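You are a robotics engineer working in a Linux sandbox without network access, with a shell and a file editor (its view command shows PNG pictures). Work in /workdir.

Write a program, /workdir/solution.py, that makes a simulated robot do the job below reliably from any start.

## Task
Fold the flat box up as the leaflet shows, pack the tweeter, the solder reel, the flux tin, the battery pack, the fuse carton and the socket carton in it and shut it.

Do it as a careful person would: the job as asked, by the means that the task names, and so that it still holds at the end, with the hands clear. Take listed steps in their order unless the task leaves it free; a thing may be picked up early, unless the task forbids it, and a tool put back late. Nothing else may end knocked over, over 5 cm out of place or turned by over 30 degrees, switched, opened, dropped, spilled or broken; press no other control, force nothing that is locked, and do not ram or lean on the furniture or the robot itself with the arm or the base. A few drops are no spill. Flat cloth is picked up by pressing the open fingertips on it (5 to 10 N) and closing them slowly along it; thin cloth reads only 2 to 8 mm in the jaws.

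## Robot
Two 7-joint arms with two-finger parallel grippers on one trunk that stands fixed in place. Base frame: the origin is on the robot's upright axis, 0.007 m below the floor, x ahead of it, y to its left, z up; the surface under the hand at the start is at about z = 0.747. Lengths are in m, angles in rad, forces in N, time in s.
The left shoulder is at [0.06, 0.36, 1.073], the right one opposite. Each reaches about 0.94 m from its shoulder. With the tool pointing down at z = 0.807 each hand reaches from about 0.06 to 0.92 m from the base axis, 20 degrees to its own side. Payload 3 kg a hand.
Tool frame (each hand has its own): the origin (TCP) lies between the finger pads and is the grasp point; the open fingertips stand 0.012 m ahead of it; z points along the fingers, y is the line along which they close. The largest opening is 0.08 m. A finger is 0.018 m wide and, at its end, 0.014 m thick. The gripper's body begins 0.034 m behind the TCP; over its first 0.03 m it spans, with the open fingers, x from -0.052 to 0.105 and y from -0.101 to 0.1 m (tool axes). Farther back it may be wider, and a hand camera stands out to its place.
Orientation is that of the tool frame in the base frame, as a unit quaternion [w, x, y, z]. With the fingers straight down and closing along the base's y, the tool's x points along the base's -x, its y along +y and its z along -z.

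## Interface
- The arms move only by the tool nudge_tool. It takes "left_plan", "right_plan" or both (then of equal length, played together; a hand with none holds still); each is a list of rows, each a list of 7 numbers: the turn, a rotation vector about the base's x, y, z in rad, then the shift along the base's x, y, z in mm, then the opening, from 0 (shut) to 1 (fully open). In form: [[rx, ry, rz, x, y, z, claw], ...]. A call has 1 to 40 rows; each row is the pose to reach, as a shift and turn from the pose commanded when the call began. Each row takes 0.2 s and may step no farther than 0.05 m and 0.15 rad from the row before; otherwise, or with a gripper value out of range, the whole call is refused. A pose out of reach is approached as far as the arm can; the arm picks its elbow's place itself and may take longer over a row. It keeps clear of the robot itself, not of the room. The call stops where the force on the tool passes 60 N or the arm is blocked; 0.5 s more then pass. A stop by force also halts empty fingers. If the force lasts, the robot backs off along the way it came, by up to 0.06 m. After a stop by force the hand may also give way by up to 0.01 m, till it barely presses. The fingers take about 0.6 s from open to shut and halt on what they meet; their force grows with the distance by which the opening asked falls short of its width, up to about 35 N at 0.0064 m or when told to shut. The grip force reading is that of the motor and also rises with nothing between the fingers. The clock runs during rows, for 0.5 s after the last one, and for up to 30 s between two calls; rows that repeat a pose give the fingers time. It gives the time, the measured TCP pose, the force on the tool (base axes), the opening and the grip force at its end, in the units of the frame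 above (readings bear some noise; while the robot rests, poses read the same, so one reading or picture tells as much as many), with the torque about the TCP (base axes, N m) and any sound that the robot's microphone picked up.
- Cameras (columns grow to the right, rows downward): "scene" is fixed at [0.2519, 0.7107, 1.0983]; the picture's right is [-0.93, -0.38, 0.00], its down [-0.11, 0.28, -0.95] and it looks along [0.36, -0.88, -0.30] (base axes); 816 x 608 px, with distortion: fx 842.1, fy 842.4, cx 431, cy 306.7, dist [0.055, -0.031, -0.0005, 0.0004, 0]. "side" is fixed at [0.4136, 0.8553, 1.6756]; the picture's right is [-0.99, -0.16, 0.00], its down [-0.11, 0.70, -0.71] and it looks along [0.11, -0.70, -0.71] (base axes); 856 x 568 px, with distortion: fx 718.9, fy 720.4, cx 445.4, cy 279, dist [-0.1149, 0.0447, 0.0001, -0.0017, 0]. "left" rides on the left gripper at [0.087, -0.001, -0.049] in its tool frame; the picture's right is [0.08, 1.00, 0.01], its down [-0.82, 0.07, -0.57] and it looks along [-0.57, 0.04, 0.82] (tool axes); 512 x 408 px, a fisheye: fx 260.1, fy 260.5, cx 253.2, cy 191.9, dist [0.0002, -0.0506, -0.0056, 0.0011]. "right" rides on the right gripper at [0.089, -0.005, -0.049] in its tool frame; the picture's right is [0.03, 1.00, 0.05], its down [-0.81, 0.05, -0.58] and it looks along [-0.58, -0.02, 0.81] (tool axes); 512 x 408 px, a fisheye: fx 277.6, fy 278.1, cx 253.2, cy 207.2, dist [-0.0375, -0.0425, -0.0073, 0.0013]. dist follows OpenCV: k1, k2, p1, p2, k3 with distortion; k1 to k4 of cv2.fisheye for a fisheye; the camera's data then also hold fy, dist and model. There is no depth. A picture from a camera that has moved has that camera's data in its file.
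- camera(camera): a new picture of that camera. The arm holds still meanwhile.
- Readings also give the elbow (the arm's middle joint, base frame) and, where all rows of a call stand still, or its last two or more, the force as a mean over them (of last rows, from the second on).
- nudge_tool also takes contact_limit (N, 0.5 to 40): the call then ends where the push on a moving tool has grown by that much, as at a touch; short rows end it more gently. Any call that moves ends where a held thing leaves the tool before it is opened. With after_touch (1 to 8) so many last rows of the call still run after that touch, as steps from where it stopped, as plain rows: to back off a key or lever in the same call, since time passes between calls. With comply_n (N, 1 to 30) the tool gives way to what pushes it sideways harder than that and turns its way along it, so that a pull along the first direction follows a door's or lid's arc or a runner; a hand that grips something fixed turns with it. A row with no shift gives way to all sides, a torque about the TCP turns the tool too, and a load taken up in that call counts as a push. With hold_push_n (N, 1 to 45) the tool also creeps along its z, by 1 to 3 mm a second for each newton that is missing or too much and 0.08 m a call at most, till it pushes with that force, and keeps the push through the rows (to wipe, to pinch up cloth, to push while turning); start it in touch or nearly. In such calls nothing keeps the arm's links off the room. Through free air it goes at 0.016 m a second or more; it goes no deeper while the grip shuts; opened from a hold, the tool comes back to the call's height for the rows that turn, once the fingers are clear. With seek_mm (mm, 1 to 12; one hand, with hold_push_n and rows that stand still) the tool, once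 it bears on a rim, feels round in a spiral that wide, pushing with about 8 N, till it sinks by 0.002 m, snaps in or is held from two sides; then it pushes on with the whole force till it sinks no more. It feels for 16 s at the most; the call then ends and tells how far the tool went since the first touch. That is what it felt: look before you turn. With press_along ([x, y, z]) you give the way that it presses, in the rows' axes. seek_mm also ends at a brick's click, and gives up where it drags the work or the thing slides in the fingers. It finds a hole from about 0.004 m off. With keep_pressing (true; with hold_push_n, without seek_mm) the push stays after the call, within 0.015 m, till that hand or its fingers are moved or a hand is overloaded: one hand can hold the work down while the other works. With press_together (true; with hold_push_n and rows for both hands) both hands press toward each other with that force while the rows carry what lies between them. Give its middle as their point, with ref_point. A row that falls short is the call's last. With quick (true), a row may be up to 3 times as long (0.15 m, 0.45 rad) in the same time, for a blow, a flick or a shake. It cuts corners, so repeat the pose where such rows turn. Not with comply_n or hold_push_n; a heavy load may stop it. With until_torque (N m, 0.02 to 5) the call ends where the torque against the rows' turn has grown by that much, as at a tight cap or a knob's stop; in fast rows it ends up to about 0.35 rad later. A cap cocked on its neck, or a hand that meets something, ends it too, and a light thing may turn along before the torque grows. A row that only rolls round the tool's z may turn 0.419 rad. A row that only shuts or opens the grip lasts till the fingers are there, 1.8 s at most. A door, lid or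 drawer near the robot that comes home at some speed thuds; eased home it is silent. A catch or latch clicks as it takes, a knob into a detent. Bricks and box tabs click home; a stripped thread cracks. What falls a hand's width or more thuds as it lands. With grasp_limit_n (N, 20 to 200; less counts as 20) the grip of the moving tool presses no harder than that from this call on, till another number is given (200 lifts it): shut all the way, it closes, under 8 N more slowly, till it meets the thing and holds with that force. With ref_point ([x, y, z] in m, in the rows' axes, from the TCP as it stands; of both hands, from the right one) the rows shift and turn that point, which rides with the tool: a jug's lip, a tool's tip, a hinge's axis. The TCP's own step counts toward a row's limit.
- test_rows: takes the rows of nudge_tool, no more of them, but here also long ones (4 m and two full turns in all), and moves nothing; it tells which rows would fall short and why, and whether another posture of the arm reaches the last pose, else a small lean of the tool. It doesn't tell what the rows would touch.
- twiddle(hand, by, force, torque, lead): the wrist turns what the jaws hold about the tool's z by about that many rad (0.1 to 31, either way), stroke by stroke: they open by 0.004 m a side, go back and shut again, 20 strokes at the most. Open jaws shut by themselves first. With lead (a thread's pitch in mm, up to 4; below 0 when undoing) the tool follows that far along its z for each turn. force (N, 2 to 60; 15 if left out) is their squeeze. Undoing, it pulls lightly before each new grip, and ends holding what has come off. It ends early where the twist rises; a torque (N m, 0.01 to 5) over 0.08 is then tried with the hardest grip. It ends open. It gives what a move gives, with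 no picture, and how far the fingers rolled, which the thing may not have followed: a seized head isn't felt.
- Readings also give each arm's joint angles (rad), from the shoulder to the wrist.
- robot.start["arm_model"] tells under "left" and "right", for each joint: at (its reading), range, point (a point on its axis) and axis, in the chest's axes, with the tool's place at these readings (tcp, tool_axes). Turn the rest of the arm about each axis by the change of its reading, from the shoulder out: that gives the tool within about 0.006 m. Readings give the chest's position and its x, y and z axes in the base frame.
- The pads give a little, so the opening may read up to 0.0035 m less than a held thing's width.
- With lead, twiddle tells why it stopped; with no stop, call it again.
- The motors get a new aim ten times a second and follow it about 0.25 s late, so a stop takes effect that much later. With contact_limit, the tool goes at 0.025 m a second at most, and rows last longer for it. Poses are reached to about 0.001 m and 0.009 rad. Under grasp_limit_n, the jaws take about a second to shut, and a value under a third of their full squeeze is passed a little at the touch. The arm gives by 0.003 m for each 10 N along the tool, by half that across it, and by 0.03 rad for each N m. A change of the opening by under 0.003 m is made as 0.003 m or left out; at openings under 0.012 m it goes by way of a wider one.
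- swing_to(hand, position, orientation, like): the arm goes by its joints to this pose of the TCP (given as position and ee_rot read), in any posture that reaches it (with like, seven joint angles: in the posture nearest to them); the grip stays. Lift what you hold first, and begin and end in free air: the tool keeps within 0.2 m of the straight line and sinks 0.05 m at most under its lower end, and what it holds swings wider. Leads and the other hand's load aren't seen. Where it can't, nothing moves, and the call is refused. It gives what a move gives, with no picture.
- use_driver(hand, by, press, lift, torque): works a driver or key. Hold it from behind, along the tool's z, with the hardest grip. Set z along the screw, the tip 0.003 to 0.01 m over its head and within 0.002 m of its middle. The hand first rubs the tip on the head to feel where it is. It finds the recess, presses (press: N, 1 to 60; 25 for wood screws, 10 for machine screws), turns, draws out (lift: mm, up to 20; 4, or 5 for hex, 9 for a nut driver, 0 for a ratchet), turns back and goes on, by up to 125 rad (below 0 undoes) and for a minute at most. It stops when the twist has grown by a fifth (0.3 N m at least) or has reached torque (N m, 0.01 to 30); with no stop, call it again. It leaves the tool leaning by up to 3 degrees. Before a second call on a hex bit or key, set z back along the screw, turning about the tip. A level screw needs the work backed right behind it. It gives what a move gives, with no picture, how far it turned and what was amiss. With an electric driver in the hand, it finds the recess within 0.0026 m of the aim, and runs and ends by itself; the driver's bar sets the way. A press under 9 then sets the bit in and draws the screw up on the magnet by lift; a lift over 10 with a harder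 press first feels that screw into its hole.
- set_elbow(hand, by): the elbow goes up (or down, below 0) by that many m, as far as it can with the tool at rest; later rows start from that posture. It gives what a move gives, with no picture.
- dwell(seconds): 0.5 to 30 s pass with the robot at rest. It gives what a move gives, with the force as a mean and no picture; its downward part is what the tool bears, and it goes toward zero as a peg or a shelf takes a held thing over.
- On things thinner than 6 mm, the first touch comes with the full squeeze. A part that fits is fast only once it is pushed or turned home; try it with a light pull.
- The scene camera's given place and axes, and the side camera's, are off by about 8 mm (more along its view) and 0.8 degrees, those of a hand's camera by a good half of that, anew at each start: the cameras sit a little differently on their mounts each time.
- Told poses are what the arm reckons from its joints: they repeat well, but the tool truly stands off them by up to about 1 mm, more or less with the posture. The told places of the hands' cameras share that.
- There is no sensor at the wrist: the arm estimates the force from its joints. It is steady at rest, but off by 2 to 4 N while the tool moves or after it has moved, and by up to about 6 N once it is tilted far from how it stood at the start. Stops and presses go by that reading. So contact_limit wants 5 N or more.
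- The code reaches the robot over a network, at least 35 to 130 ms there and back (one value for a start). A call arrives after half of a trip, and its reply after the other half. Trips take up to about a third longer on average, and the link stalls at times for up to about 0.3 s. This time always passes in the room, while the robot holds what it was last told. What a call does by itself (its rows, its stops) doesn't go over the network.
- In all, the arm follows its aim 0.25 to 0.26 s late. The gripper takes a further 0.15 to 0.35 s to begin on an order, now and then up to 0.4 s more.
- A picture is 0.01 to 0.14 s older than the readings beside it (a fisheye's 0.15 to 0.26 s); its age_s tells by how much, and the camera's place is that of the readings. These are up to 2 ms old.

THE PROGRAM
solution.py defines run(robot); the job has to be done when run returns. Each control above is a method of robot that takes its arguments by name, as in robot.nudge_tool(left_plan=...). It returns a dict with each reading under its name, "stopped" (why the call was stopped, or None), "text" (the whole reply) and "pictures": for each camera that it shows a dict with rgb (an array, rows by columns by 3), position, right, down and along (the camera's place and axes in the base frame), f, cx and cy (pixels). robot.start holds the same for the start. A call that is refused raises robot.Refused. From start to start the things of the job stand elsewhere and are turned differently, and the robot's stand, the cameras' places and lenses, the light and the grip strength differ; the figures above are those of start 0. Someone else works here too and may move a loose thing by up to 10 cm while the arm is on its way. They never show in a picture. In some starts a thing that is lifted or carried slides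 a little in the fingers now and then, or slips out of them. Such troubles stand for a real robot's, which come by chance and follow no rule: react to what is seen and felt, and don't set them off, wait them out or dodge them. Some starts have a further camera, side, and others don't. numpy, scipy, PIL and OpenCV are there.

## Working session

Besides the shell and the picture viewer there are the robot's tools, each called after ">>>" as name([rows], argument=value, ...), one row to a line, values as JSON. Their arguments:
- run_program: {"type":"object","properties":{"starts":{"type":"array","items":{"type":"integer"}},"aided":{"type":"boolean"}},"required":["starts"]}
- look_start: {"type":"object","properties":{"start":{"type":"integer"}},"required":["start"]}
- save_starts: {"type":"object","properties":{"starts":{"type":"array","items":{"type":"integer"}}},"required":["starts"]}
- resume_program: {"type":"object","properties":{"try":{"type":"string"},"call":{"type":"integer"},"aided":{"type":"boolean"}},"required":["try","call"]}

Start 0 reads:
clock: 0.0
left_position: [0.617, 0.1545, 1.0855]
left_ee_rot: [-0.001, 0.0, 1.0, 0.001]
left_contact_force: [0.0, 0.0, 0.0]
left_torque: [0.0, 0.0, 0.0]
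left_finger_gap: 0.08
left_gripper_force: 0.1
left_joint angles: [0.265, 0.129, 0.093, 1.868, -0.012, 1.148, 0.361]
left_elbow: [0.1758, 0.3212, 1.3761]
right_position: [0.5093, -0.2571, 0.9845]
right_ee_rot: [0.0, 0.0, 1.0, 0.0]
right_contact_force: [0.0, 0.0, 0.0]
right_torque: [0.0, 0.0, 0.0]
right_finger_gap: 0.08
right_gripper_force: 0.0
right_joint angles: [0.131, -0.138, 0.094, 2.471, 0.017, 0.808, 0.211]
right_elbow: [0.097, -0.347, 1.3969]
chest position: [0.0002, -0.0001, 1.073]
chest axes: [[1.0, -0.0001, 0.0], [0.0001, 1.0, 0.0], [0.0, 0.0, 1.0]]
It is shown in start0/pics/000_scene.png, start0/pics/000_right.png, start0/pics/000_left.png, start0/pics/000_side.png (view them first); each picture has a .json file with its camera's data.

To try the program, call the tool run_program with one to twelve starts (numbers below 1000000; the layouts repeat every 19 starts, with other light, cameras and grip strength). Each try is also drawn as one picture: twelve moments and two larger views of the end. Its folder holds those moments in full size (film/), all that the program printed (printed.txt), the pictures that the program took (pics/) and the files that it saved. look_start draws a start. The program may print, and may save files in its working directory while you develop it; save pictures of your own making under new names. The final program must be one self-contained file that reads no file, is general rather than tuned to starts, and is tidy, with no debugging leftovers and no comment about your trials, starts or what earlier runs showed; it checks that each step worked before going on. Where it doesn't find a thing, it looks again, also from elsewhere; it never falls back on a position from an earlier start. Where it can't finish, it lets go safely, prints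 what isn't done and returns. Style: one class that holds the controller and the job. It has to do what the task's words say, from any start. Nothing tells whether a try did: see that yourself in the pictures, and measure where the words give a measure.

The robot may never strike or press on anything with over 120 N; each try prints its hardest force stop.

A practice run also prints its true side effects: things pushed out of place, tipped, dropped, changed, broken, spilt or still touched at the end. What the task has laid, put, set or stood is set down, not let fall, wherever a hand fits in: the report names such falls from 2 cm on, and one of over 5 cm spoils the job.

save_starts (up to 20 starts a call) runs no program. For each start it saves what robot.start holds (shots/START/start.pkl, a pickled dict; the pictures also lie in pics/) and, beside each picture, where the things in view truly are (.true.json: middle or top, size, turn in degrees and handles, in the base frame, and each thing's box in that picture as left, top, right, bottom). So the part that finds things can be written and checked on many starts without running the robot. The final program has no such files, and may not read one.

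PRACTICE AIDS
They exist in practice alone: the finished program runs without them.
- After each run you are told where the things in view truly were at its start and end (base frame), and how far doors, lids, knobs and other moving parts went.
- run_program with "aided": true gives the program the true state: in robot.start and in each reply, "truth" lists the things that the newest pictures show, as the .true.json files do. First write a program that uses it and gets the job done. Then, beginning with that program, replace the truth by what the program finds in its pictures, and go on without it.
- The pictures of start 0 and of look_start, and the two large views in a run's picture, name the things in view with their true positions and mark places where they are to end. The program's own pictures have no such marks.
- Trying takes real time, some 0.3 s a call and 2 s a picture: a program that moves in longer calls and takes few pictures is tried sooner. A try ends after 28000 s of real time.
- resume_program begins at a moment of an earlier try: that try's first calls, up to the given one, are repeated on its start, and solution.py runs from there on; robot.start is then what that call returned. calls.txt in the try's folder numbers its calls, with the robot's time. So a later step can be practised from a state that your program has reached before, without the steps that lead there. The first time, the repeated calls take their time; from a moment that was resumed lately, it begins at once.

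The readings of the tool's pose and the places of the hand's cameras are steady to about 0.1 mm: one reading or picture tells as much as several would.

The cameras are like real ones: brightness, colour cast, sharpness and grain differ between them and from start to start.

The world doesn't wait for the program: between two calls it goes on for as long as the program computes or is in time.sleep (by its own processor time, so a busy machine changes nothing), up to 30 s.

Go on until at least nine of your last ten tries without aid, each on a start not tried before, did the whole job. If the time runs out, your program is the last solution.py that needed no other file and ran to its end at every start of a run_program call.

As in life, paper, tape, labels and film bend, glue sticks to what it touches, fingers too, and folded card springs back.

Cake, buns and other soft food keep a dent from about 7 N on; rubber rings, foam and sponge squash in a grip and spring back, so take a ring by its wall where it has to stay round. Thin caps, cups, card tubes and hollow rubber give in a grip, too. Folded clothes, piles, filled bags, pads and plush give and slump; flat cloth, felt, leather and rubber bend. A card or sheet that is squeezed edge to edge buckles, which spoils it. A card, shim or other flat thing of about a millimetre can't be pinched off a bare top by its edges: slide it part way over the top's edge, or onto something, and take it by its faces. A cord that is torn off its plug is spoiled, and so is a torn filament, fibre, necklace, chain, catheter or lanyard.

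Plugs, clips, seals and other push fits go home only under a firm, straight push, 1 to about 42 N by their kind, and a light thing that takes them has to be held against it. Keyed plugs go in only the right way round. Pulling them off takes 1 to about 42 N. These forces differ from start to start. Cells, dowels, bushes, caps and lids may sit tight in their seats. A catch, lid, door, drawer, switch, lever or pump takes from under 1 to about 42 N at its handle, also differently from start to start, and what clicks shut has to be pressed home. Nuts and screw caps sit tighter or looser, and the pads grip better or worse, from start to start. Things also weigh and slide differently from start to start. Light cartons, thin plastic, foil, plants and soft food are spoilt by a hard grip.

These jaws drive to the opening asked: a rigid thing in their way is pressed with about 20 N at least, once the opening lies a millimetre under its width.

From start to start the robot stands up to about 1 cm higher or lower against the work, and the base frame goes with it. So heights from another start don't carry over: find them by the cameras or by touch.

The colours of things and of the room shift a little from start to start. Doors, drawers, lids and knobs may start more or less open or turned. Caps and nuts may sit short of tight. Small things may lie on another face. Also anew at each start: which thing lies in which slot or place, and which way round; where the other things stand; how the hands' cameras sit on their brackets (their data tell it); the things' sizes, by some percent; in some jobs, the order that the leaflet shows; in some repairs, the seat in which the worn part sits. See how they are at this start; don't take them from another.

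```bash
cd /workdir; ls -laR . | head -50; for f in start0/pics/*.json; do echo $f; cat $f; echo; done; nproc; free -g
```

```text
.:
total 16
drwxr-xr-x  4 agent agent 4096 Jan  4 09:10 .
drwxr-xr-x 22 root  root  4096 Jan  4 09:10 ..
drwxr-xr-x  2 agent agent 4096 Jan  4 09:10 pics
drwxr-xr-x  3 agent agent 4096 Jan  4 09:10 start0

./pics:
total 8
drwxr-xr-x 2 agent agent 4096 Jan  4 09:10 .
drwxr-xr-x 4 agent agent 4096 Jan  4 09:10 ..

./start0:
total 12
drwxr-xr-x 3 agent agent 4096 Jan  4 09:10 .
drwxr-xr-x 4 agent agent 4096 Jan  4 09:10 ..
drwxr-xr-x 2 agent agent 4096 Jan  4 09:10 pics

./start0/pics:
total 2020
drwxr-xr-x 2 agent agent   4096 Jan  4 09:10 .
drwxr-xr-x 3 agent agent   4096 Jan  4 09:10 ..
-rw-r--r-- 1 agent agent    275 Jan  1  1970 000_left.json
-rw-r--r-- 1 agent agent 348697 Jan  1  1970 000_left.png
-rw-r--r-- 1 agent agent    278 Jan  1  1970 000_right.json
-rw-r--r-- 1 agent agent 287672 Jan  1  1970 000_right.png
-rw-r--r-- 1 agent agent    276 Jan  1  1970 000_scene.json
-rw-r--r-- 1 agent agent 731911 Jan  1  1970 000_scene.png
-rw-r--r-- 1 agent agent    277 Jan  1  1970 000_side.json
-rw-r--r-- 1 agent agent 664205 Jan  1  1970 000_side.png
start0/pics/000_left.json
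{"position": [0.5301, 0.1524, 1.1351], "right": [-0.0791, 0.9968, -0.0021], "down": [0.8197, 0.0662, 0.569], "along": [0.5674, 0.0433, -0.8223], "f": 260.1, "cx": 253.2, "cy": 191.9, "fy": 260.5, "dist": [0.0002, -0.0506, -0.0056, 0.0011], "model": "fisheye", "age_s": 0.215}
start0/pics/000_right.json
{"position": [0.4207, -0.2614, 1.0344], "right": [-0.0345, 0.9984, -0.0444], "down": [0.8134, 0.0539, 0.5791], "along": [0.5807, -0.0161, -0.814], "f": 277.6, "cx": 253.2, "cy": 207.2, "fy": 278.1, "dist": [-0.0375, -0.0425, -0.0073, 0.0013], "model": "fisheye", "age_s": 0.223}
start0/pics/000_scene.json
{"position": [0.2519, 0.7107, 1.0983], "right": [-0.9251, -0.3797, 0.0], "down": [-0.1133, 0.2762, -0.9544], "along": [0.3624, -0.8829, -0.2985], "f": 842.1, "cx": 431.0, "cy": 306.7, "fy": 842.4, "dist": [0.055, -0.031, -0.0005, 0.0004, 0], "model": "radial", "age_s": 0.121}
start0/pics/000_side.json
{"position": [0.4136, 0.8553, 1.6756], "right": [-0.9878, -0.1559, 0.0], "down": [-0.1103, 0.6986, -0.707], "along": [0.1102, -0.6983, -0.7072], "f": 718.9, "cx": 445.4, "cy": 279.0, "fy": 720.4, "dist": [-0.1149, 0.0447, 0.0001, -0.0017, 0], "model": "radial", "age_s": 0.091}
2
               total        used        free      shared  buff/cache   available
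Mem:               3           0           3           0           0           3
Swap:              0           0           0
```

View /workdir/start0/pics/000_scene.png

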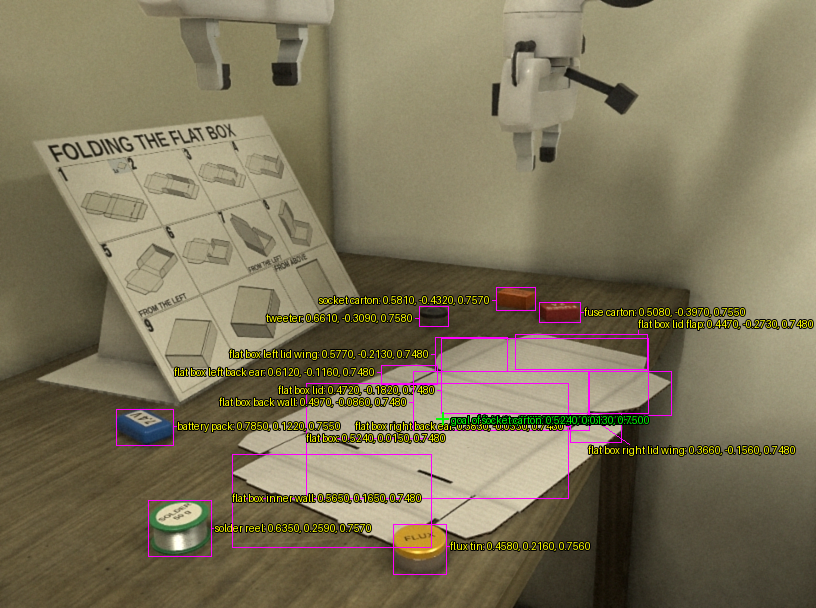

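View /workdir/start0/pics/000_side.png

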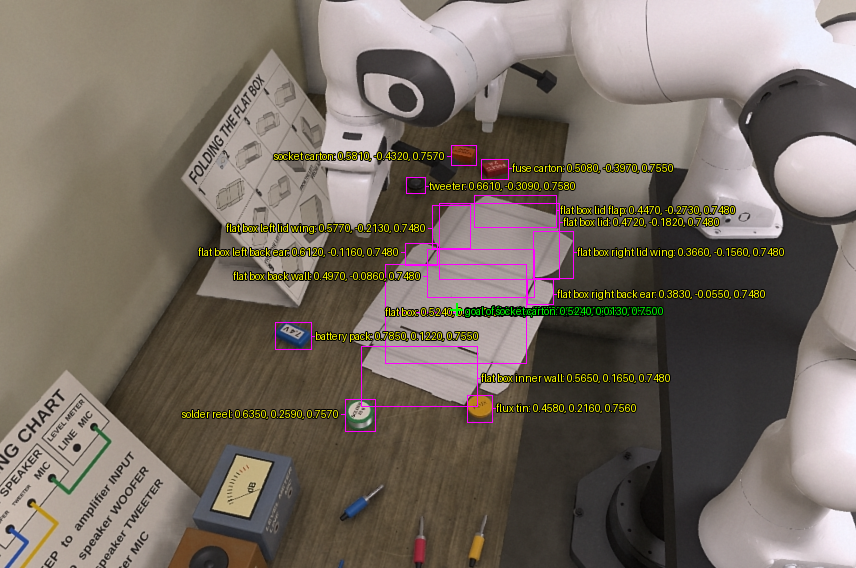

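View /workdir/start0/pics/000_left.png

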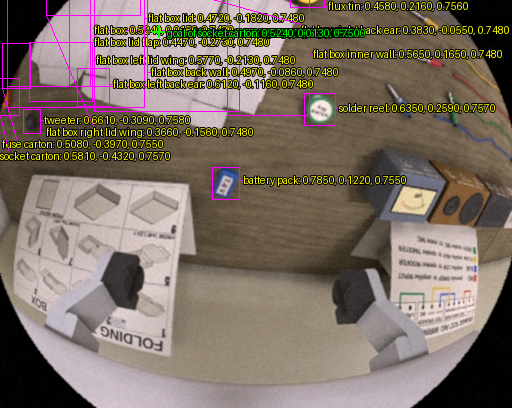

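View /workdir/start0/pics/000_right.png

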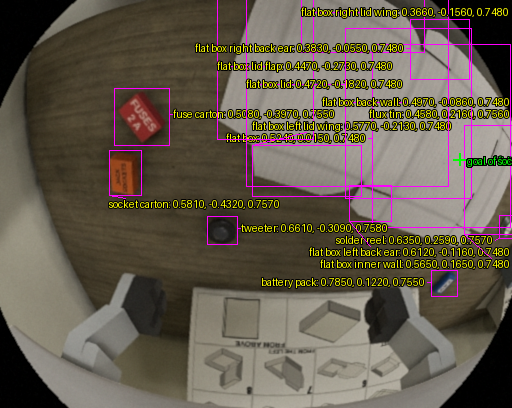

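>>> save_starts(starts=[0,1,2,3,4,5,6,7,8,9,10,11,12,13,14,15,16,17,18])

```text
shots/0: start.pkl, pics/000_scene.true.json, pics/000_right.true.json, pics/000_left.true.json, pics/000_side.true.json
shots/1: start.pkl, pics/000_scene.true.json, pics/000_right.true.json, pics/000_left.true.json, pics/000_side.true.json
shots/2: start.pkl, pics/000_scene.true.json, pics/000_right.true.json, pics/000_left.true.json, pics/000_side.true.json
shots/3: start.pkl, pics/000_scene.true.json, pics/000_right.true.json, pics/000_left.true.json, pics/000_side.true.json
shots/4: start.pkl, pics/000_scene.true.json, pics/000_right.true.json, pics/000_left.true.json, pics/000_side.true.json
shots/5: start.pkl, pics/000_scene.true.json, pics/000_right.true.json, pics/000_left.true.json, pics/000_side.true.json
shots/6: start.pkl, pics/000_scene.true.json, pics/000_right.true.json, pics/000_left.true.json, pics/000_side.true.json
shots/7: start.pkl, pics/000_scene.true.json, pics/000_right.true.json, pics/000_left.true.json, pics/000_side.true.json
shots/8: start.pkl, pics/000_scene.true.json, pics/000_right.true.json, pics/000_left.true.json, pics/000_side.true.json
shots/9: start.pkl, pics/000_scene.true.json, pics/000_right.true.json, pics/000_left.true.json, pics/000_side.true.json
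shots/10: start.pkl, pics/000_scene.true.json, pics/000_right.true.json, pics/000_left.true.json, pics/000_side.true.json
shots/11: start.pkl, pics/000_scene.true.json, pics/000_right.true.json, pics/000_left.true.json, pics/000_side.true.json
shots/12: start.pkl, pics/000_scene.true.json, pics/000_right.true.json, pics/000_left.true.json, pics/000_side.true.json
shots/13: start.pkl, pics/000_scene.true.json, pics/000_right.true.json, pics/000_left.true.json, pics/000_side.true.json
shots/14: start.pkl, pics/000_scene.true.json, pics/000_right.true.json, pics/000_left.true.json, pics/000_side.true.json
shots/15: start.pkl, pics/000_scene.true.json, pics/000_right.true.json, pics/000_left.true.json, pics/000_side.true.json
shots/16: start.pkl, pics/000_scene.true.json, pics/000_right.true.json, pics/000_left.true.json, pics/000_side.true.json
shots/17: start.pkl, pics/000_scene.true.json, pics/000_right.true.json, pics/000_left.true.json, pics/000_side.true.json
shots/18: start.pkl, pics/000_scene.true.json, pics/000_right.true.json, pics/000_left.true.json, pics/000_side.true.json
```

```bash
cd /workdir; ls shots/0 shots/0/pics; cat shots/0/pics/000_side.true.json; echo; python3 -c "
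import pickle
d=pickle.load(open('shots/0/start.pkl','rb'))
for k,v in d.items():
    if k=='pictures':
        for c,p in v.items(): print(c,{a:(b if a!='rgb' else b.shape) for a,b in p.items()})
    else: print(k,':',v)
"; python3 -V; pip list 2>/dev/null
```

```text
shots/0:
pics
start.pkl

shots/0/pics:
000_left.json
000_left.png
000_left.true.json
000_right.json
000_right.png
000_right.true.json
000_scene.json
000_scene.png
000_scene.true.json
000_side.json
000_side.png
000_side.true.json
{"time_s": 0.0, "things": [{"name": "flat box", "centre": [0.524, 0.015, 0.748], "size": [0.193, 0.163, 0.003], "yaw": 165.0, "tilt": 0, "foot_top_z": [0.747, 0.75], "box": [385, 264, 526, 363]}, {"name": "tweeter", "centre": [0.661, -0.309, 0.758], "size": [0.04, 0.04, 0.022], "yaw": 138.0, "tilt": 0, "foot_top_z": [0.747, 0.768], "box": [406, 177, 425, 193]}, {"name": "flat box inside", "top": [0.524, 0.013, 0.75], "size": [0.166, 0.126], "yaw": 165.0}, {"name": "solder reel", "centre": [0.635, 0.259, 0.757], "size": [0.043, 0.043, 0.021], "yaw": -100.0, "tilt": 0, "foot_top_z": [0.747, 0.768], "box": [345, 399, 375, 431]}, {"name": "flux tin", "centre": [0.458, 0.216, 0.756], "size": [0.038, 0.038, 0.018], "yaw": -141.0, "tilt": 0, "foot_top_z": [0.747, 0.765], "box": [467, 395, 492, 422]}, {"name": "battery pack", "centre": [0.785, 0.122, 0.755], "size": [0.055, 0.032, 0.017], "yaw": -19.0, "tilt": 0, "foot_top_z": [0.747, 0.764], "box": [275, 322, 311, 349]}, {"name": "fuse carton", "centre": [0.508, -0.397, 0.755], "size": [0.048, 0.032, 0.017], "yaw": 33.0, "tilt": 0, "foot_top_z": [0.747, 0.764], "box": [481, 159, 508, 179]}, {"name": "socket carton", "centre": [0.581, -0.432, 0.757], "size": [0.047, 0.032, 0.02], "yaw": 171.0, "tilt": 0, "foot_top_z": [0.747, 0.767], "box":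 [451, 145, 476, 165]}, {"name": "flat box lid flap", "centre": [0.447, -0.273, 0.748], "handles": [[0.444, -0.283, 0.748]], "moves": "turns", "axis": [-0.97, 0.26, 0.0], "pivot": [0.452, -0.255, 0.748], "now": 0.0, "shut_open": [90.0, 0.0], "box": [474, 195, 556, 227]}, {"name": "flat box left lid wing", "centre": [0.577, -0.213, 0.748], "handles": [[0.585, -0.226, 0.748]], "moves": "turns", "axis": [-0.26, -0.97, 0.0], "pivot": [0.561, -0.206, 0.748], "now": 0.0, "shut_open": [90.0, 0.0], "box": [432, 205, 470, 248]}, {"name": "flat box lid", "centre": [0.472, -0.182, 0.748], "moves": "turns", "axis": [-0.97, 0.26, 0.0], "pivot": [0.492, -0.108, 0.748], "now": -0.0, "shut_open": [90.0, 0.0], "box": [439, 203, 559, 279]}, {"name": "flat box back wall", "centre": [0.497, -0.086, 0.748], "moves": "turns", "axis": [-0.97, 0.26, 0.0], "pivot": [0.503, -0.064, 0.748], "now": -0.0, "shut_open": [90.0, 0.0], "box": [427, 249, 534, 297]}, {"name": "flat box left back ear", "centre": [0.612, -0.116, 0.748], "handles": [[0.599, -0.132, 0.748]], "moves": "turns", "axis": [-0.97, 0.26, 0.0], "pivot": [0.62, -0.092, 0.748], "now": 0.0, "shut_open": [90.0, 0.0], "box": [405, 243, 437, 265]}, {"name": "flat box right lid wing", "centre": [0.366, -0.156, 0.748], "handles": [[0.352, -0.163, 0.748]], "moves": "turns", "axis": [0.26, 0.97, 0.0], "pivot": [0.383, -0.158, 0.748], "now": 0.0, "shut_open": [90.0, 0.0], "box": [533, 231, 573, 278]}, {"name": "flat box right back ear", "centre": [0.383, -0.055, 0.748], "handles": [[0.382, -0.074, 0.748]], "moves": "turns", "axis": [-0.97, 0.26, 0.0], "pivot": [0.389, -0.03, 0.748], "now": 0.0, "shut_open": [90.0, 0.0], "box": [527, 279, 553, 304]}, {"name": "flat box inner wall", "centre": [0.565, 0.165, 0.748], "handles": [[0.568, 0.179, 0.748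]], "moves": "turns", "axis": [0.97, -0.26, 0.0], "pivot": [0.559, 0.144, 0.748], "now": 0.0, "shut_open": [90.0, 0.0], "box": [361, 346, 477, 406]}]}
stopped : None
text : clock: 0.0
left_position: [0.617, 0.1545, 1.0855]
left_ee_rot: [-0.001, 0.0, 1.0, 0.001]
left_contact_force: [0.0, 0.0, 0.0]
left_torque: [0.0, 0.0, 0.0]
left_finger_gap: 0.08
left_gripper_force: 0.1
left_joint angles: [0.265, 0.129, 0.093, 1.868, -0.012, 1.148, 0.361]
left_elbow: [0.1758, 0.3212, 1.3761]
right_position: [0.5093, -0.2571, 0.9845]
right_ee_rot: [0.0, 0.0, 1.0, 0.0]
right_contact_force: [0.0, 0.0, 0.0]
right_torque: [0.0, 0.0, 0.0]
right_finger_gap: 0.08
right_gripper_force: 0.0
right_joint angles: [0.131, -0.138, 0.094, 2.471, 0.017, 0.808, 0.211]
right_elbow: [0.097, -0.347, 1.3969]
chest position: [0.0002, -0.0001, 1.073]
chest axes: [[1.0, -0.0001, 0.0], [0.0001, 1.0, 0.0], [0.0, 0.0, 1.0]]
clock : 0.0
left_position : [0.617, 0.1545, 1.0855]
left_ee_rot : [-0.001, 0.0, 1.0, 0.001]
left_contact_force : [0.0, 0.0, 0.0]
left_torque : [0.0, 0.0, 0.0]
left_finger_gap : 0.08
left_gripper_force : 0.1
left_joint angles : [0.265, 0.129, 0.093, 1.868, -0.012, 1.148, 0.361]
left_elbow : [0.1758, 0.3212, 1.3761]
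right_position : [0.5093, -0.2571, 0.9845]
right_ee_rot : [0.0, 0.0, 1.0, 0.0]
right_contact_force : [0.0, 0.0, 0.0]
right_torque : [0.0, 0.0, 0.0]
right_finger_gap : 0.08
right_gripper_force : 0.0
right_joint angles : [0.131, -0.138, 0.094, 2.471, 0.017, 0.808, 0.211]
right_elbow : [0.097, -0.347, 1.3969]
chest position : [0.0002, -0.0001, 1.073]
chest axes : [[1.0, -0.0001, 0.0], [0.0001, 1.0, 0.0], [0.0, 0.0, 1.0]]
scene {'position': array([0.2519, 0.7107, 1.0983]), 'right': array([-0.9251, -0.3797,  0.    ]), 'down': array([-0.1133,  0.2762, -0.9544]), 'along': array([ 0.3624, -0.8829, -0.2985]), 'f': 842.1, 'cx': 431.0, 'cy': 306.7, 'fy': 842.4, 'dist': array([ 0.055 , -0.031 , -0.0005,  0.0004,  0.    ]), 'model': 'radial', 'age_s': 0.121, 'rgb': (608, 816, 3)}
right {'position': array([ 0.4207, -0.2614,  1.0344]), 'right': array([-0.0345,  0.9984, -0.0444]), 'down': array([0.8134, 0.0539, 0.5791]), 'along': array([ 0.5807, -0.0161, -0.814 ]), 'f': 277.6, 'cx': 253.2, 'cy': 207.2, 'fy': 278.1, 'dist': array([-0.0375, -0.0425, -0.0073,  0.0013]), 'model': 'fisheye', 'age_s': 0.223, 'rgb': (408, 512, 3)}
left {'position': array([0.5301, 0.1524, 1.1351]), 'right': array([-0.0791,  0.9968, -0.0021]), 'down': array([0.8197, 0.0662, 0.569 ]), 'along': array([ 0.5674,  0.0433, -0.8223]), 'f': 260.1, 'cx': 253.2, 'cy': 191.9, 'fy': 260.5, 'dist': array([ 0.0002, -0.0506, -0.0056,  0.0011]), 'model': 'fisheye', 'age_s': 0.215, 'rgb': (408, 512, 3)}
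side {'position': array([0.4136, 0.8553, 1.6756]), 'right': array([-0.9878, -0.1559,  0.    ]), 'down': array([-0.1103,  0.6986, -0.707 ]), 'along': array([ 0.1102, -0.6983, -0.7072]), 'f': 718.9, 'cx': 445.4, 'cy': 279.0, 'fy': 720.4, 'dist': array([-1.149e-01,  4.470e-02,  1.000e-04, -1.700e-03,  0.000e+00]), 'model': 'radial', 'age_s': 0.091, 'rgb': (568, 856, 3)}
arm_model : {'left': {'at': [0.26599, 0.12898, 0.09198, 1.86768, -0.01309, 1.14773, 0.36181], 'range': [[-2.86234, 2.86234], [-1.72788, 1.72788], [-2.86234, 2.86234], [0.10472, 3.03687], [-2.86234, 2.86234], [-0.57596, 3.12414], [-3.64774, 2.07694]], 'point': [[0.06, 0.36, 0.0], [0.06, 0.36, 0.0], [0.0992, 0.3493, 0.3134], [0.1758, 0.3206, 0.3028], [0.5351, 0.1855, 0.2196], [0.5351, 0.1855, 0.2196], [0.6171, 0.1543, 0.1124]], 'axis': [[0.0, 0.0, -1.0], [0.2628, 0.9649, 0.0], [-0.1241, 0.0338, -0.9917], [0.3496, 0.9368, -0.0118], [-0.8517, 0.3231, 0.4125], [0.3547, 0.935, 0.0001], [0.002, -0.0009, 1.0]], 'slides': [False, False, False, False, False, False, False], 'tcp': [0.6169, 0.1544, 0.0124], 'tool_axes': [[-1.0, 0.0007, 0.002], [0.0007, 1.0, 0.0009], [-0.002, 0.0009, -1.0]]}, 'right': {'at': [0.13142, -0.13788, 0.09338, 2.47121, 0.0178, 0.80809, 0.21153], 'range': [[-2.86234, 2.86234], [-1.72788, 1.72788], [-2.86234, 2.86234], [0.10472, 3.03687], [-2.86234, 2.86234], [-0.57596, 3.12414], [-3.64774, 2.07694]], 'point': [[0.06, -0.36, 0.0], [0.06, -0.36, 0.0], [0.0169, -0.3657, 0.313], [0.0966, -0.3474, 0.3243], [0.4234, -0.2757, 0.1185], [0.4234, -0.2757, 0.1185], [0.5094, -0.2572, 0.0115]], 'axis': [[0.0, 0.0, 1.0], [-0.1311, 0.9914, 0.0], [-0.1363, -0.018, 0.9905], [-0.2221, 0.9749, -0.0128], [0.7066, 0.1519, -0.6911], [-0.2101, 0.9777, 0.0], [-0.0003, 0.0, -1.0]], 'slides': [False, False, False, False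, False, False, False], 'tcp': [0.5093, -0.2572, -0.0885], 'tool_axes': [[-1.0, -0.0002, 0.0003], [-0.0002, 1.0, 0.0], [-0.0003, 0.0, -1.0]]}}
Python 3.13.15
```

View /workdir/shots/0/pics/000_scene.png

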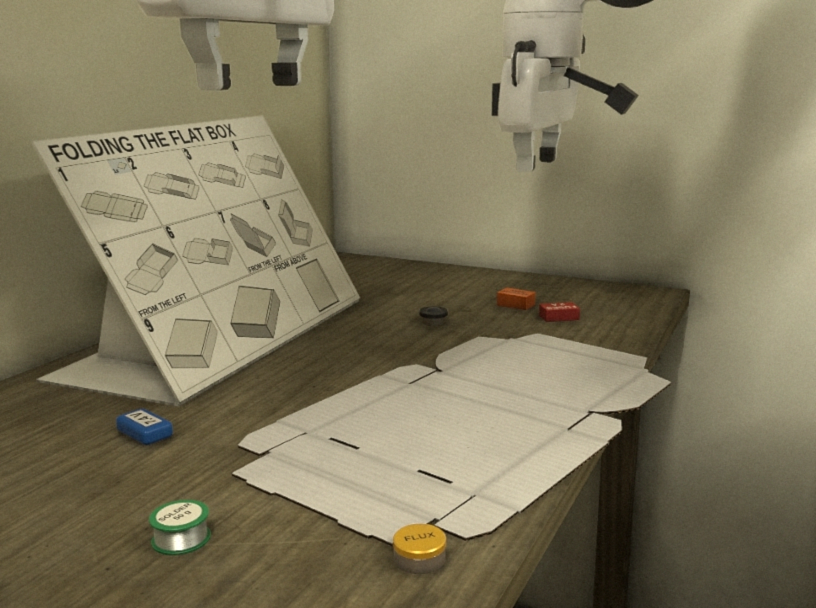

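```bash
cd /workdir; mkdir -p dev; cat > dev/summ.py <<'E'
import json,glob,pickle,numpy as np
for s in range(19):
    th={}
    for f in sorted(glob.glob(f'shots/{s}/pics/*.true.json')):
        for t in json.load(open(f))['things']: th[t['name']]=t
    d=pickle.load(open(f'shots/{s}/start.pkl','rb'))
    b=th['flat box']
    print(s,list(d['pictures']),b['centre'],b['size'],b['yaw'],b['foot_top_z'],th['flat box inside']['size'],'L',d['left_position'],'R',d['right_position'])
    print('    ',' '.join(f"{n.split()[0]}({t['centre'][0]:.2f},{t['centre'][1]:.2f};{int(t['size'][0]*1000)}x{int(t['size'][1]*1000)}x{int(t['size'][2]*1000)} t{t['tilt']})" for n,t in th.items() if not n.startswith('flat')))
    if s==0: print([n for n in th])
E
python3 dev/summ.py
python3 - <<'E'
from PIL import Image
W,H=408,304
im=Image.new('RGB',(W*4,H*5))
for s in range(19):
    im.paste(Image.open(f'/workdir/shots/{s}/pics/000_scene.png').resize((W,H)),((s%4)*W,(s//4)*H))
im.save('/workdir/dev/m_scene.png')
E
```

```text
0 ['scene', 'right', 'left', 'side'] [0.524, 0.015, 0.748] [0.193, 0.163, 0.003] 165.0 [0.747, 0.75] [0.166, 0.126] L [0.617, 0.1545, 1.0855] R [0.5093, -0.2571, 0.9845]
     tweeter(0.66,-0.31;40x40x22 t0) solder(0.64,0.26;43x43x21 t0) flux(0.46,0.22;38x38x18 t0) battery(0.79,0.12;55x32x17 t0) fuse(0.51,-0.40;48x32x17 t0) socket(0.58,-0.43;47x32x20 t0)
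['flat box', 'tweeter', 'flat box inside', 'solder reel', 'flux tin', 'battery pack', 'fuse carton', 'socket carton', 'flat box lid flap', 'flat box left lid wing', 'flat box lid', 'flat box back wall', 'flat box left back ear', 'flat box right lid wing', 'flat box right back ear', 'flat box inner wall']
1 ['scene', 'right', 'left', 'side'] [0.558, 0.194, 0.75] [0.193, 0.163, 0.003] 145.0 [0.748, 0.751] [0.166, 0.126] L [0.4758, 0.3089, 1.004] R [0.4796, -0.0734, 1.0387]
     tweeter(0.53,-0.25;39x39x20 t0) solder(0.56,0.43;44x44x19 t0) flux(0.45,-0.30;40x40x18 t0) battery(0.38,0.33;49x28x15 t0) fuse(0.64,0.43;45x30x19 t0) socket(0.65,-0.37;50x33x19 t0)
2 ['scene', 'right', 'left', 'side'] [0.519, -0.024, 0.74] [0.193, 0.163, 0.003] -169.0 [0.738, 0.741] [0.166, 0.126] L [0.5834, 0.2396, 0.9845] R [0.4972, -0.2237, 1.0716]
     tweeter(0.42,0.28;43x43x22 t0) solder(0.73,0.28;45x45x19 t0) flux(0.61,0.24;39x39x17 t0) battery(0.56,-0.47;54x31x15 t0) fuse(0.74,-0.35;46x30x18 t0) socket(0.70,-0.45;52x35x19 t0) blue(0.61,0.46;14x14x76 t90)
3 ['scene', 'right', 'left', 'side'] [0.514, 0.082, 0.746] [0.193, 0.163, 0.003] 175.0 [0.745, 0.748] [0.166, 0.126] L [0.4418, 0.3003, 1.064] R [0.6205, -0.2384, 1.0185]
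     tweeter(0.59,0.39;40x40x22 t0) solder(0.49,0.44;41x41x21 t0) flux(0.68,-0.21;39x39x17 t0) battery(0.44,0.36;52x30x16 t0) fuse(0.54,-0.28;50x32x18 t0) socket(0.52,-0.36;46x31x21 t0)
4 ['scene', 'right', 'left', 'side'] [0.599, 0.006, 0.748] [0.193, 0.163, 0.003] 143.0 [0.747, 0.75] [0.166, 0.126] L [0.5947, 0.2527, 0.9902] R [0.5658, -0.2427, 1.0816]
     tweeter(0.52,-0.36;41x41x20 t0) solder(0.69,-0.28;41x41x21 t0) flux(0.51,0.28;44x44x18 t0) battery(0.46,0.17;50x29x17 t0) fuse(0.42,-0.33;46x30x18 t0) socket(0.80,0.26;49x33x21 t0) green(0.57,0.46;14x14x76 t90) yellow(0.46,0.45;14x14x76 t90)
5 ['scene', 'right', 'left', 'side'] [0.532, 0.061, 0.736] [0.193, 0.163, 0.003] -176.0 [0.735, 0.738] [0.166, 0.126] L [0.4859, 0.3002, 1.0701] R [0.6225, -0.2184, 0.997]
     tweeter(0.59,0.36;39x39x21 t0) solder(0.68,-0.21;43x43x21 t0) flux(0.50,0.29;38x38x19 t0) battery(0.39,-0.28;54x31x15 t0) fuse(0.61,0.29;49x32x18 t0) socket(0.55,-0.31;51x34x19 t0)
6 ['scene', 'right', 'left', 'side'] [0.477, -0.091, 0.751] [0.193, 0.163, 0.003] 160.0 [0.75, 0.753] [0.166, 0.126] L [0.4813, 0.0574, 1.0099] R [0.4534, -0.3443, 1.0164]
     tweeter(0.52,-0.49;44x44x22 t0) solder(0.52,0.14;41x41x19 t0) flux(0.35,-0.45;40x40x17 t0) battery(0.66,0.14;54x31x16 t0) fuse(0.47,0.29;44x29x18 t0) socket(0.63,-0.31;51x34x20 t0)
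7 ['scene', 'right', 'left', 'side'] [0.509, 0.093, 0.742] [0.193, 0.163, 0.003] 161.0 [0.741, 0.744] [0.166, 0.126] L [0.6077, 0.3187, 1.0327] R [0.5498, -0.1856, 1.0353]
     tweeter(0.61,0.30;42x42x22 t0) solder(0.61,-0.34;45x45x20 t0) flux(0.41,0.28;44x44x17 t0) battery(0.53,-0.41;52x30x17 t0) fuse(0.49,-0.34;46x30x18 t0) socket(0.59,0.40;48x32x21 t0)
8 ['scene', 'right', 'left', 'side'] [0.703, -0.104, 0.742] [0.193, 0.163, 0.003] 169.0 [0.741, 0.744] [0.166, 0.126] L [0.6029, 0.1375, 0.9899] R [0.5562, -0.3051, 0.9874]
     tweeter(0.63,0.23;44x44x23 t0) solder(0.51,-0.14;42x42x19 t0) flux(0.81,0.16;43x43x18 t0) battery(0.54,0.02;51x30x17 t0) fuse(0.91,-0.40;43x28x19 t0) socket(0.65,-0.46;50x33x20 t0)
9 ['scene', 'right', 'left', 'side'] [0.527, 0.016, 0.74] [0.193, 0.163, 0.003] -160.0 [0.738, 0.741] [0.166, 0.126] L [0.5877, 0.2367, 1.0149] R [0.4602, -0.2379, 1.053]
     tweeter(0.58,0.39;45x45x21 t0) solder(0.45,0.22;44x44x19 t0) flux(0.43,-0.26;43x43x19 t0) battery(0.40,0.44;54x31x16 t0) fuse(0.64,-0.40;45x29x18 t0) socket(0.51,-0.43;52x34x19 t0) leaflet(0.83,0.10;420x193x265 t0)
10 ['scene', 'right', 'left', 'side'] [0.612, -0.056, 0.748] [0.193, 0.163, 0.003] 171.0 [0.746, 0.749] [0.166, 0.126] L [0.6335, 0.1373, 1.0397] R [0.5316, -0.2839, 1.0568]
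     tweeter(0.63,0.29;43x43x20 t0) solder(0.56,0.18;42x42x21 t0) flux(0.72,0.24;41x41x17 t0) battery(0.44,-0.16;55x31x16 t0) fuse(0.49,-0.46;44x28x17 t0) socket(0.76,-0.43;49x32x20 t0)
11 ['scene', 'right', 'left', 'side'] [0.539, -0.021, 0.734] [0.193, 0.163, 0.003] 167.0 [0.732, 0.735] [0.166, 0.126] L [0.5449, 0.153, 1.0672] R [0.5474, -0.246, 1.0609]
     tweeter(0.66,0.20;45x45x20 t0) solder(0.59,0.19;42x42x20 t0) flux(0.56,0.26;43x43x19 t0) battery(0.67,-0.24;53x31x15 t0) fuse(0.35,-0.33;43x28x18 t0) socket(0.59,-0.46;48x32x19 t0)
12 ['scene', 'right', 'left', 'side'] [0.527, -0.051, 0.741] [0.193, 0.163, 0.003] 174.0 [0.739, 0.742] [0.166, 0.126] L [0.4781, 0.0795, 1.072] R [0.6007, -0.3441, 1.0283]
     tweeter(0.69,-0.34;42x42x22 t0) solder(0.40,-0.42;40x40x19 t0) flux(0.44,0.27;42x42x19 t0) battery(0.52,-0.44;48x28x17 t0) fuse(0.71,0.14;43x28x18 t0) socket(0.50,0.16;48x32x20 t0)
13 ['scene', 'right', 'left', 'side'] [0.555, 0.038, 0.732] [0.193, 0.163, 0.003] -12.0 [0.73, 0.733] [0.166, 0.126] L [0.5213, 0.2942, 1.0416] R [0.6362, -0.2657, 1.0103]
     tweeter(0.69,-0.28;39x39x22 t0) solder(0.80,0.33;41x41x20 t0) flux(0.44,0.28;39x39x18 t0) battery(0.51,0.42;49x28x17 t0) fuse(0.56,-0.33;45x29x18 t0) socket(0.64,-0.42;49x33x20 t0)
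14 ['scene', 'right', 'left', 'side'] [0.672, -0.007, 0.744] [0.193, 0.163, 0.003] -180.0 [0.742, 0.745] [0.166, 0.126] L [0.5684, 0.1676, 1.0219] R [0.4881, -0.2085, 1.022]
     tweeter(0.49,0.07;42x42x21 t0) solder(0.52,-0.25;40x40x19 t0) flux(0.53,-0.44;41x41x17 t0) battery(0.68,0.28;49x28x16 t0) fuse(0.58,0.30;46x30x18 t0) socket(0.79,-0.33;45x30x21 t0)
15 ['scene', 'right', 'left', 'side'] [0.625, -0.066, 0.749] [0.193, 0.163, 0.003] -172.0 [0.747, 0.75] [0.166, 0.126] L [0.6829, 0.1418, 1.0101] R [0.6162, -0.319, 1.0529]
     tweeter(0.51,0.23;43x43x20 t0) solder(0.69,-0.44;42x42x21 t0) flux(0.76,0.14;41x41x17 t0) battery(0.55,-0.49;55x32x17 t0) fuse(0.66,0.27;47x31x17 t0) socket(0.50,-0.30;49x33x19 t0)
16 ['scene', 'right', 'left', 'side'] [0.563, 0.021, 0.742] [0.193, 0.163, 0.003] -173.0 [0.74, 0.743] [0.166, 0.126] L [0.5775, 0.1909, 1.0249] R [0.5587, -0.3142, 0.9909]
     tweeter(0.63,-0.32;40x40x23 t0) solder(0.48,0.33;44x44x20 t0) flux(0.56,-0.40;41x41x18 t0) battery(0.65,-0.41;56x32x15 t0) fuse(0.58,0.41;46x30x17 t0) socket(0.41,0.27;47x31x20 t0)
17 ['scene', 'right', 'left', 'side'] [0.537, 0.028, 0.733] [0.193, 0.163, 0.003] -178.0 [0.731, 0.734] [0.166, 0.126] L [0.6112, 0.2269, 1.0401] R [0.617, -0.2971, 0.9627]
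     tweeter(0.38,-0.39;41x41x21 t0) solder(0.48,0.30;43x43x20 t0) flux(0.77,0.23;40x40x19 t0) battery(0.62,-0.36;50x29x16 t0) fuse(0.40,-0.22;47x30x19 t0) socket(0.69,0.33;46x31x22 t0)
18 ['scene', 'right', 'left', 'side'] [0.567, 0.058, 0.739] [0.193, 0.163, 0.003] 137.0 [0.737, 0.74] [0.166, 0.126] L [0.6185, 0.3063, 1.0651] R [0.5854, -0.2461, 1.0217]
     tweeter(0.49,0.31;39x39x21 t0) solder(0.66,-0.33;45x45x20 t0) flux(0.74,-0.34;41x41x18 t0) battery(0.76,0.31;53x31x15 t0) fuse(0.66,0.33;49x32x18 t0) socket(0.49,-0.38;51x34x21 t0) blue(0.56,0.42;14x14x76 t90)
```

View /workdir/dev/m_scene.png

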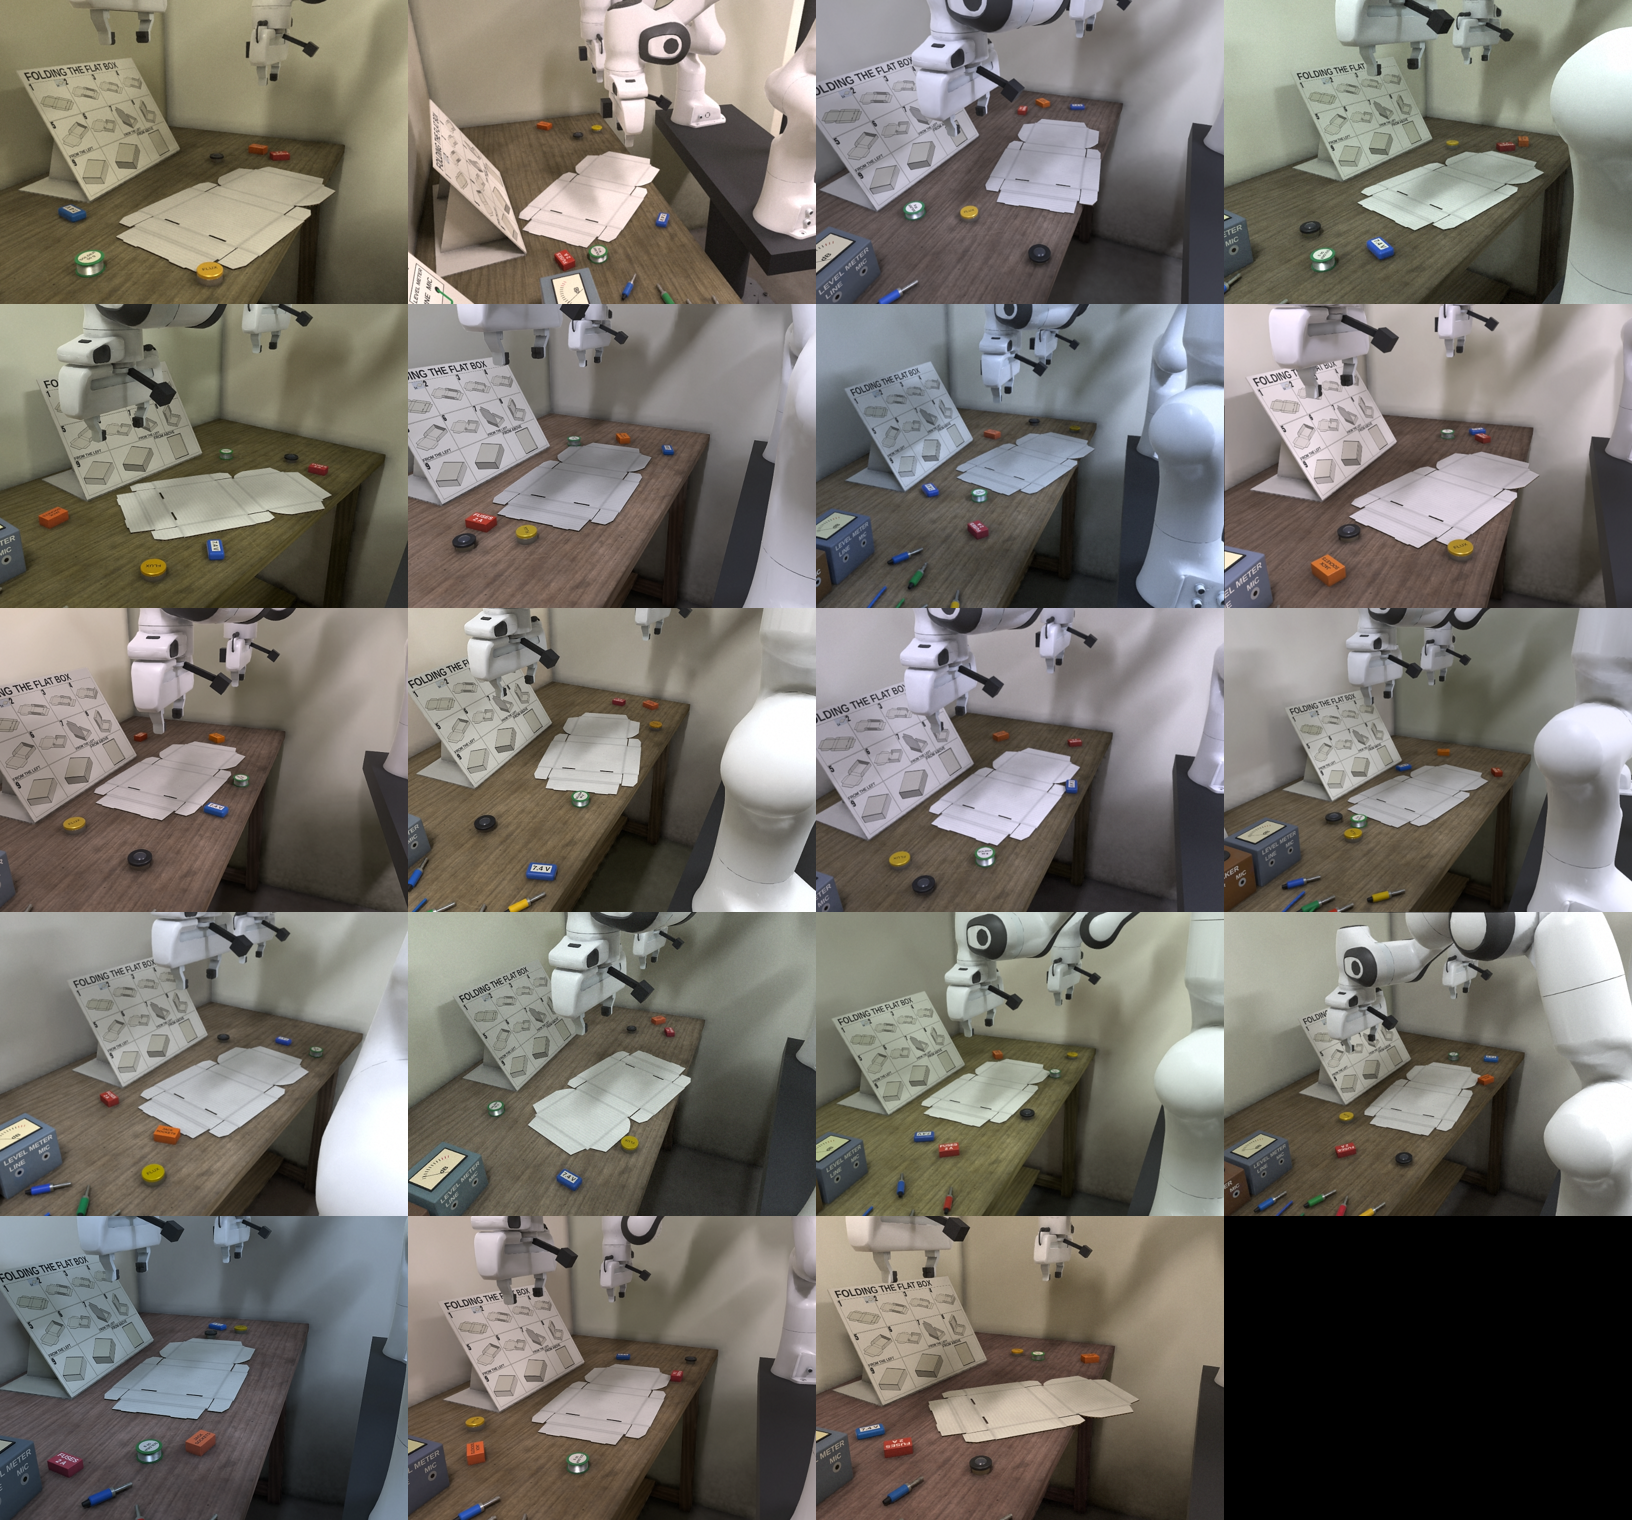

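```bash
cd /workdir; python3 - <<'E'
import cv2,numpy as np
im=cv2.imread('shots/18/pics/000_scene.png')
cv2.imwrite('dev/a.png',cv2.resize(im[110:440,0:370],None,fx=4,fy=4,interpolation=cv2.INTER_CUBIC))
im=cv2.imread('shots/0/pics/000_scene.png')
src=np.float32([[34,141],[262,116],[359,298],[181,402]])
dst=np.float32([[0,0],[1400,0],[1400,1000],[0,1000]])
cv2.imwrite('dev/b.png',cv2.warpPerspective(im,cv2.getPerspectiveTransform(src,dst),(1400,1000),flags=cv2.INTER_CUBIC))
E
```

```text
(no output)
```

View /workdir/dev/b.png

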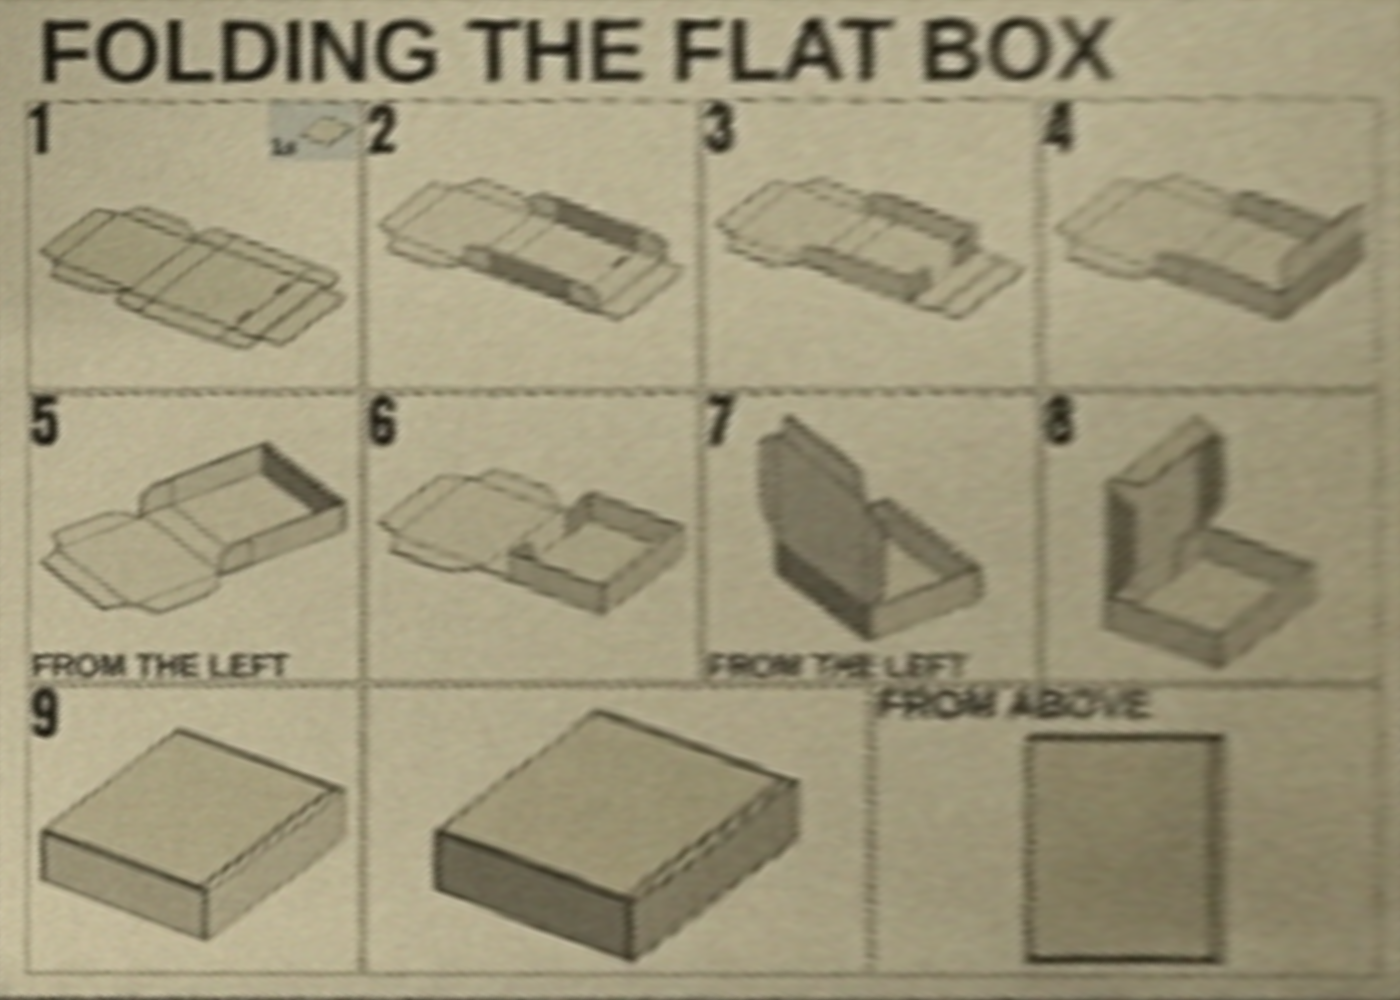

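```bash
cd /workdir; cat > solution.py <<'E'
import numpy as np, json, os, time
from scipy.spatial.transform import Rotation as Rot

def q2R(q): return Rot.from_quat([q[1],q[2],q[3],q[0]]).as_matrix()
DOWN=np.diag([-1.,1,-1])
class Job:
    def __init__(s,robot):
        s.r=robot; s.last=robot.start
        s.p={h:np.array(s.last[h+'_position']) for h in('left','right')}
        s.R={h:q2R(s.last[h+'_ee_rot']) for h in('left','right')}
        s.g={'left':1.,'right':1.}
    def move(s,**t):
        n=1
        for h,(p,R) in t.items():
            n=max(n,int(np.ceil(np.linalg.norm(p-s.p[h])/.04)),int(np.ceil(Rot.from_matrix(R@s.R[h].T).magnitude()/.13)))
        kw={}
        for h,(p,R) in t.items():
            rv=Rot.from_matrix(R@s.R[h].T).as_rotvec(); d=(p-s.p[h])*1000
            kw[h+'_plan']=[[*map(float,rv*k/n),*map(float,d*k/n),s.g[h]] for k in range(1,n+1)]
            s.p[h]=np.array(p); s.R[h]=R
        s.last=s.r.nudge_tool(**kw); return s.last
def run(robot):
    j=Job(robot)
    print(os.getcwd(), os.listdir('.'))
    tilt=Rot.from_rotvec([0,0.6,0]).as_matrix()@DOWN
    t=time.time()
    r=j.move(left=(np.array([.55,.08,.93]),tilt),right=(np.array([.5,-.22,.93]),tilt))
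    print(time.time()-t, r.keys(), r['text'], list(r['pictures']))
    for c in('left','right','scene','side'):
        t=time.time()
        r=robot.camera(camera=c); print(time.time()-t,list(r.keys()))
        for t in r.get('truth',[]): print(c,t)
    r=j.move(left=(np.array([.57,.10,.83]),tilt),right=(np.array([.5,-.18,.83]),tilt))
    for c in('left','right'): r=robot.camera(camera=c)
    r=robot.test_rows(left_plan=[[0,0,0,0,0,0,1],[0,0,0,500,0,0,1],[1.5,0,0,0,0,0,1]])
    print(r)
E
```

```text
(no output)
```

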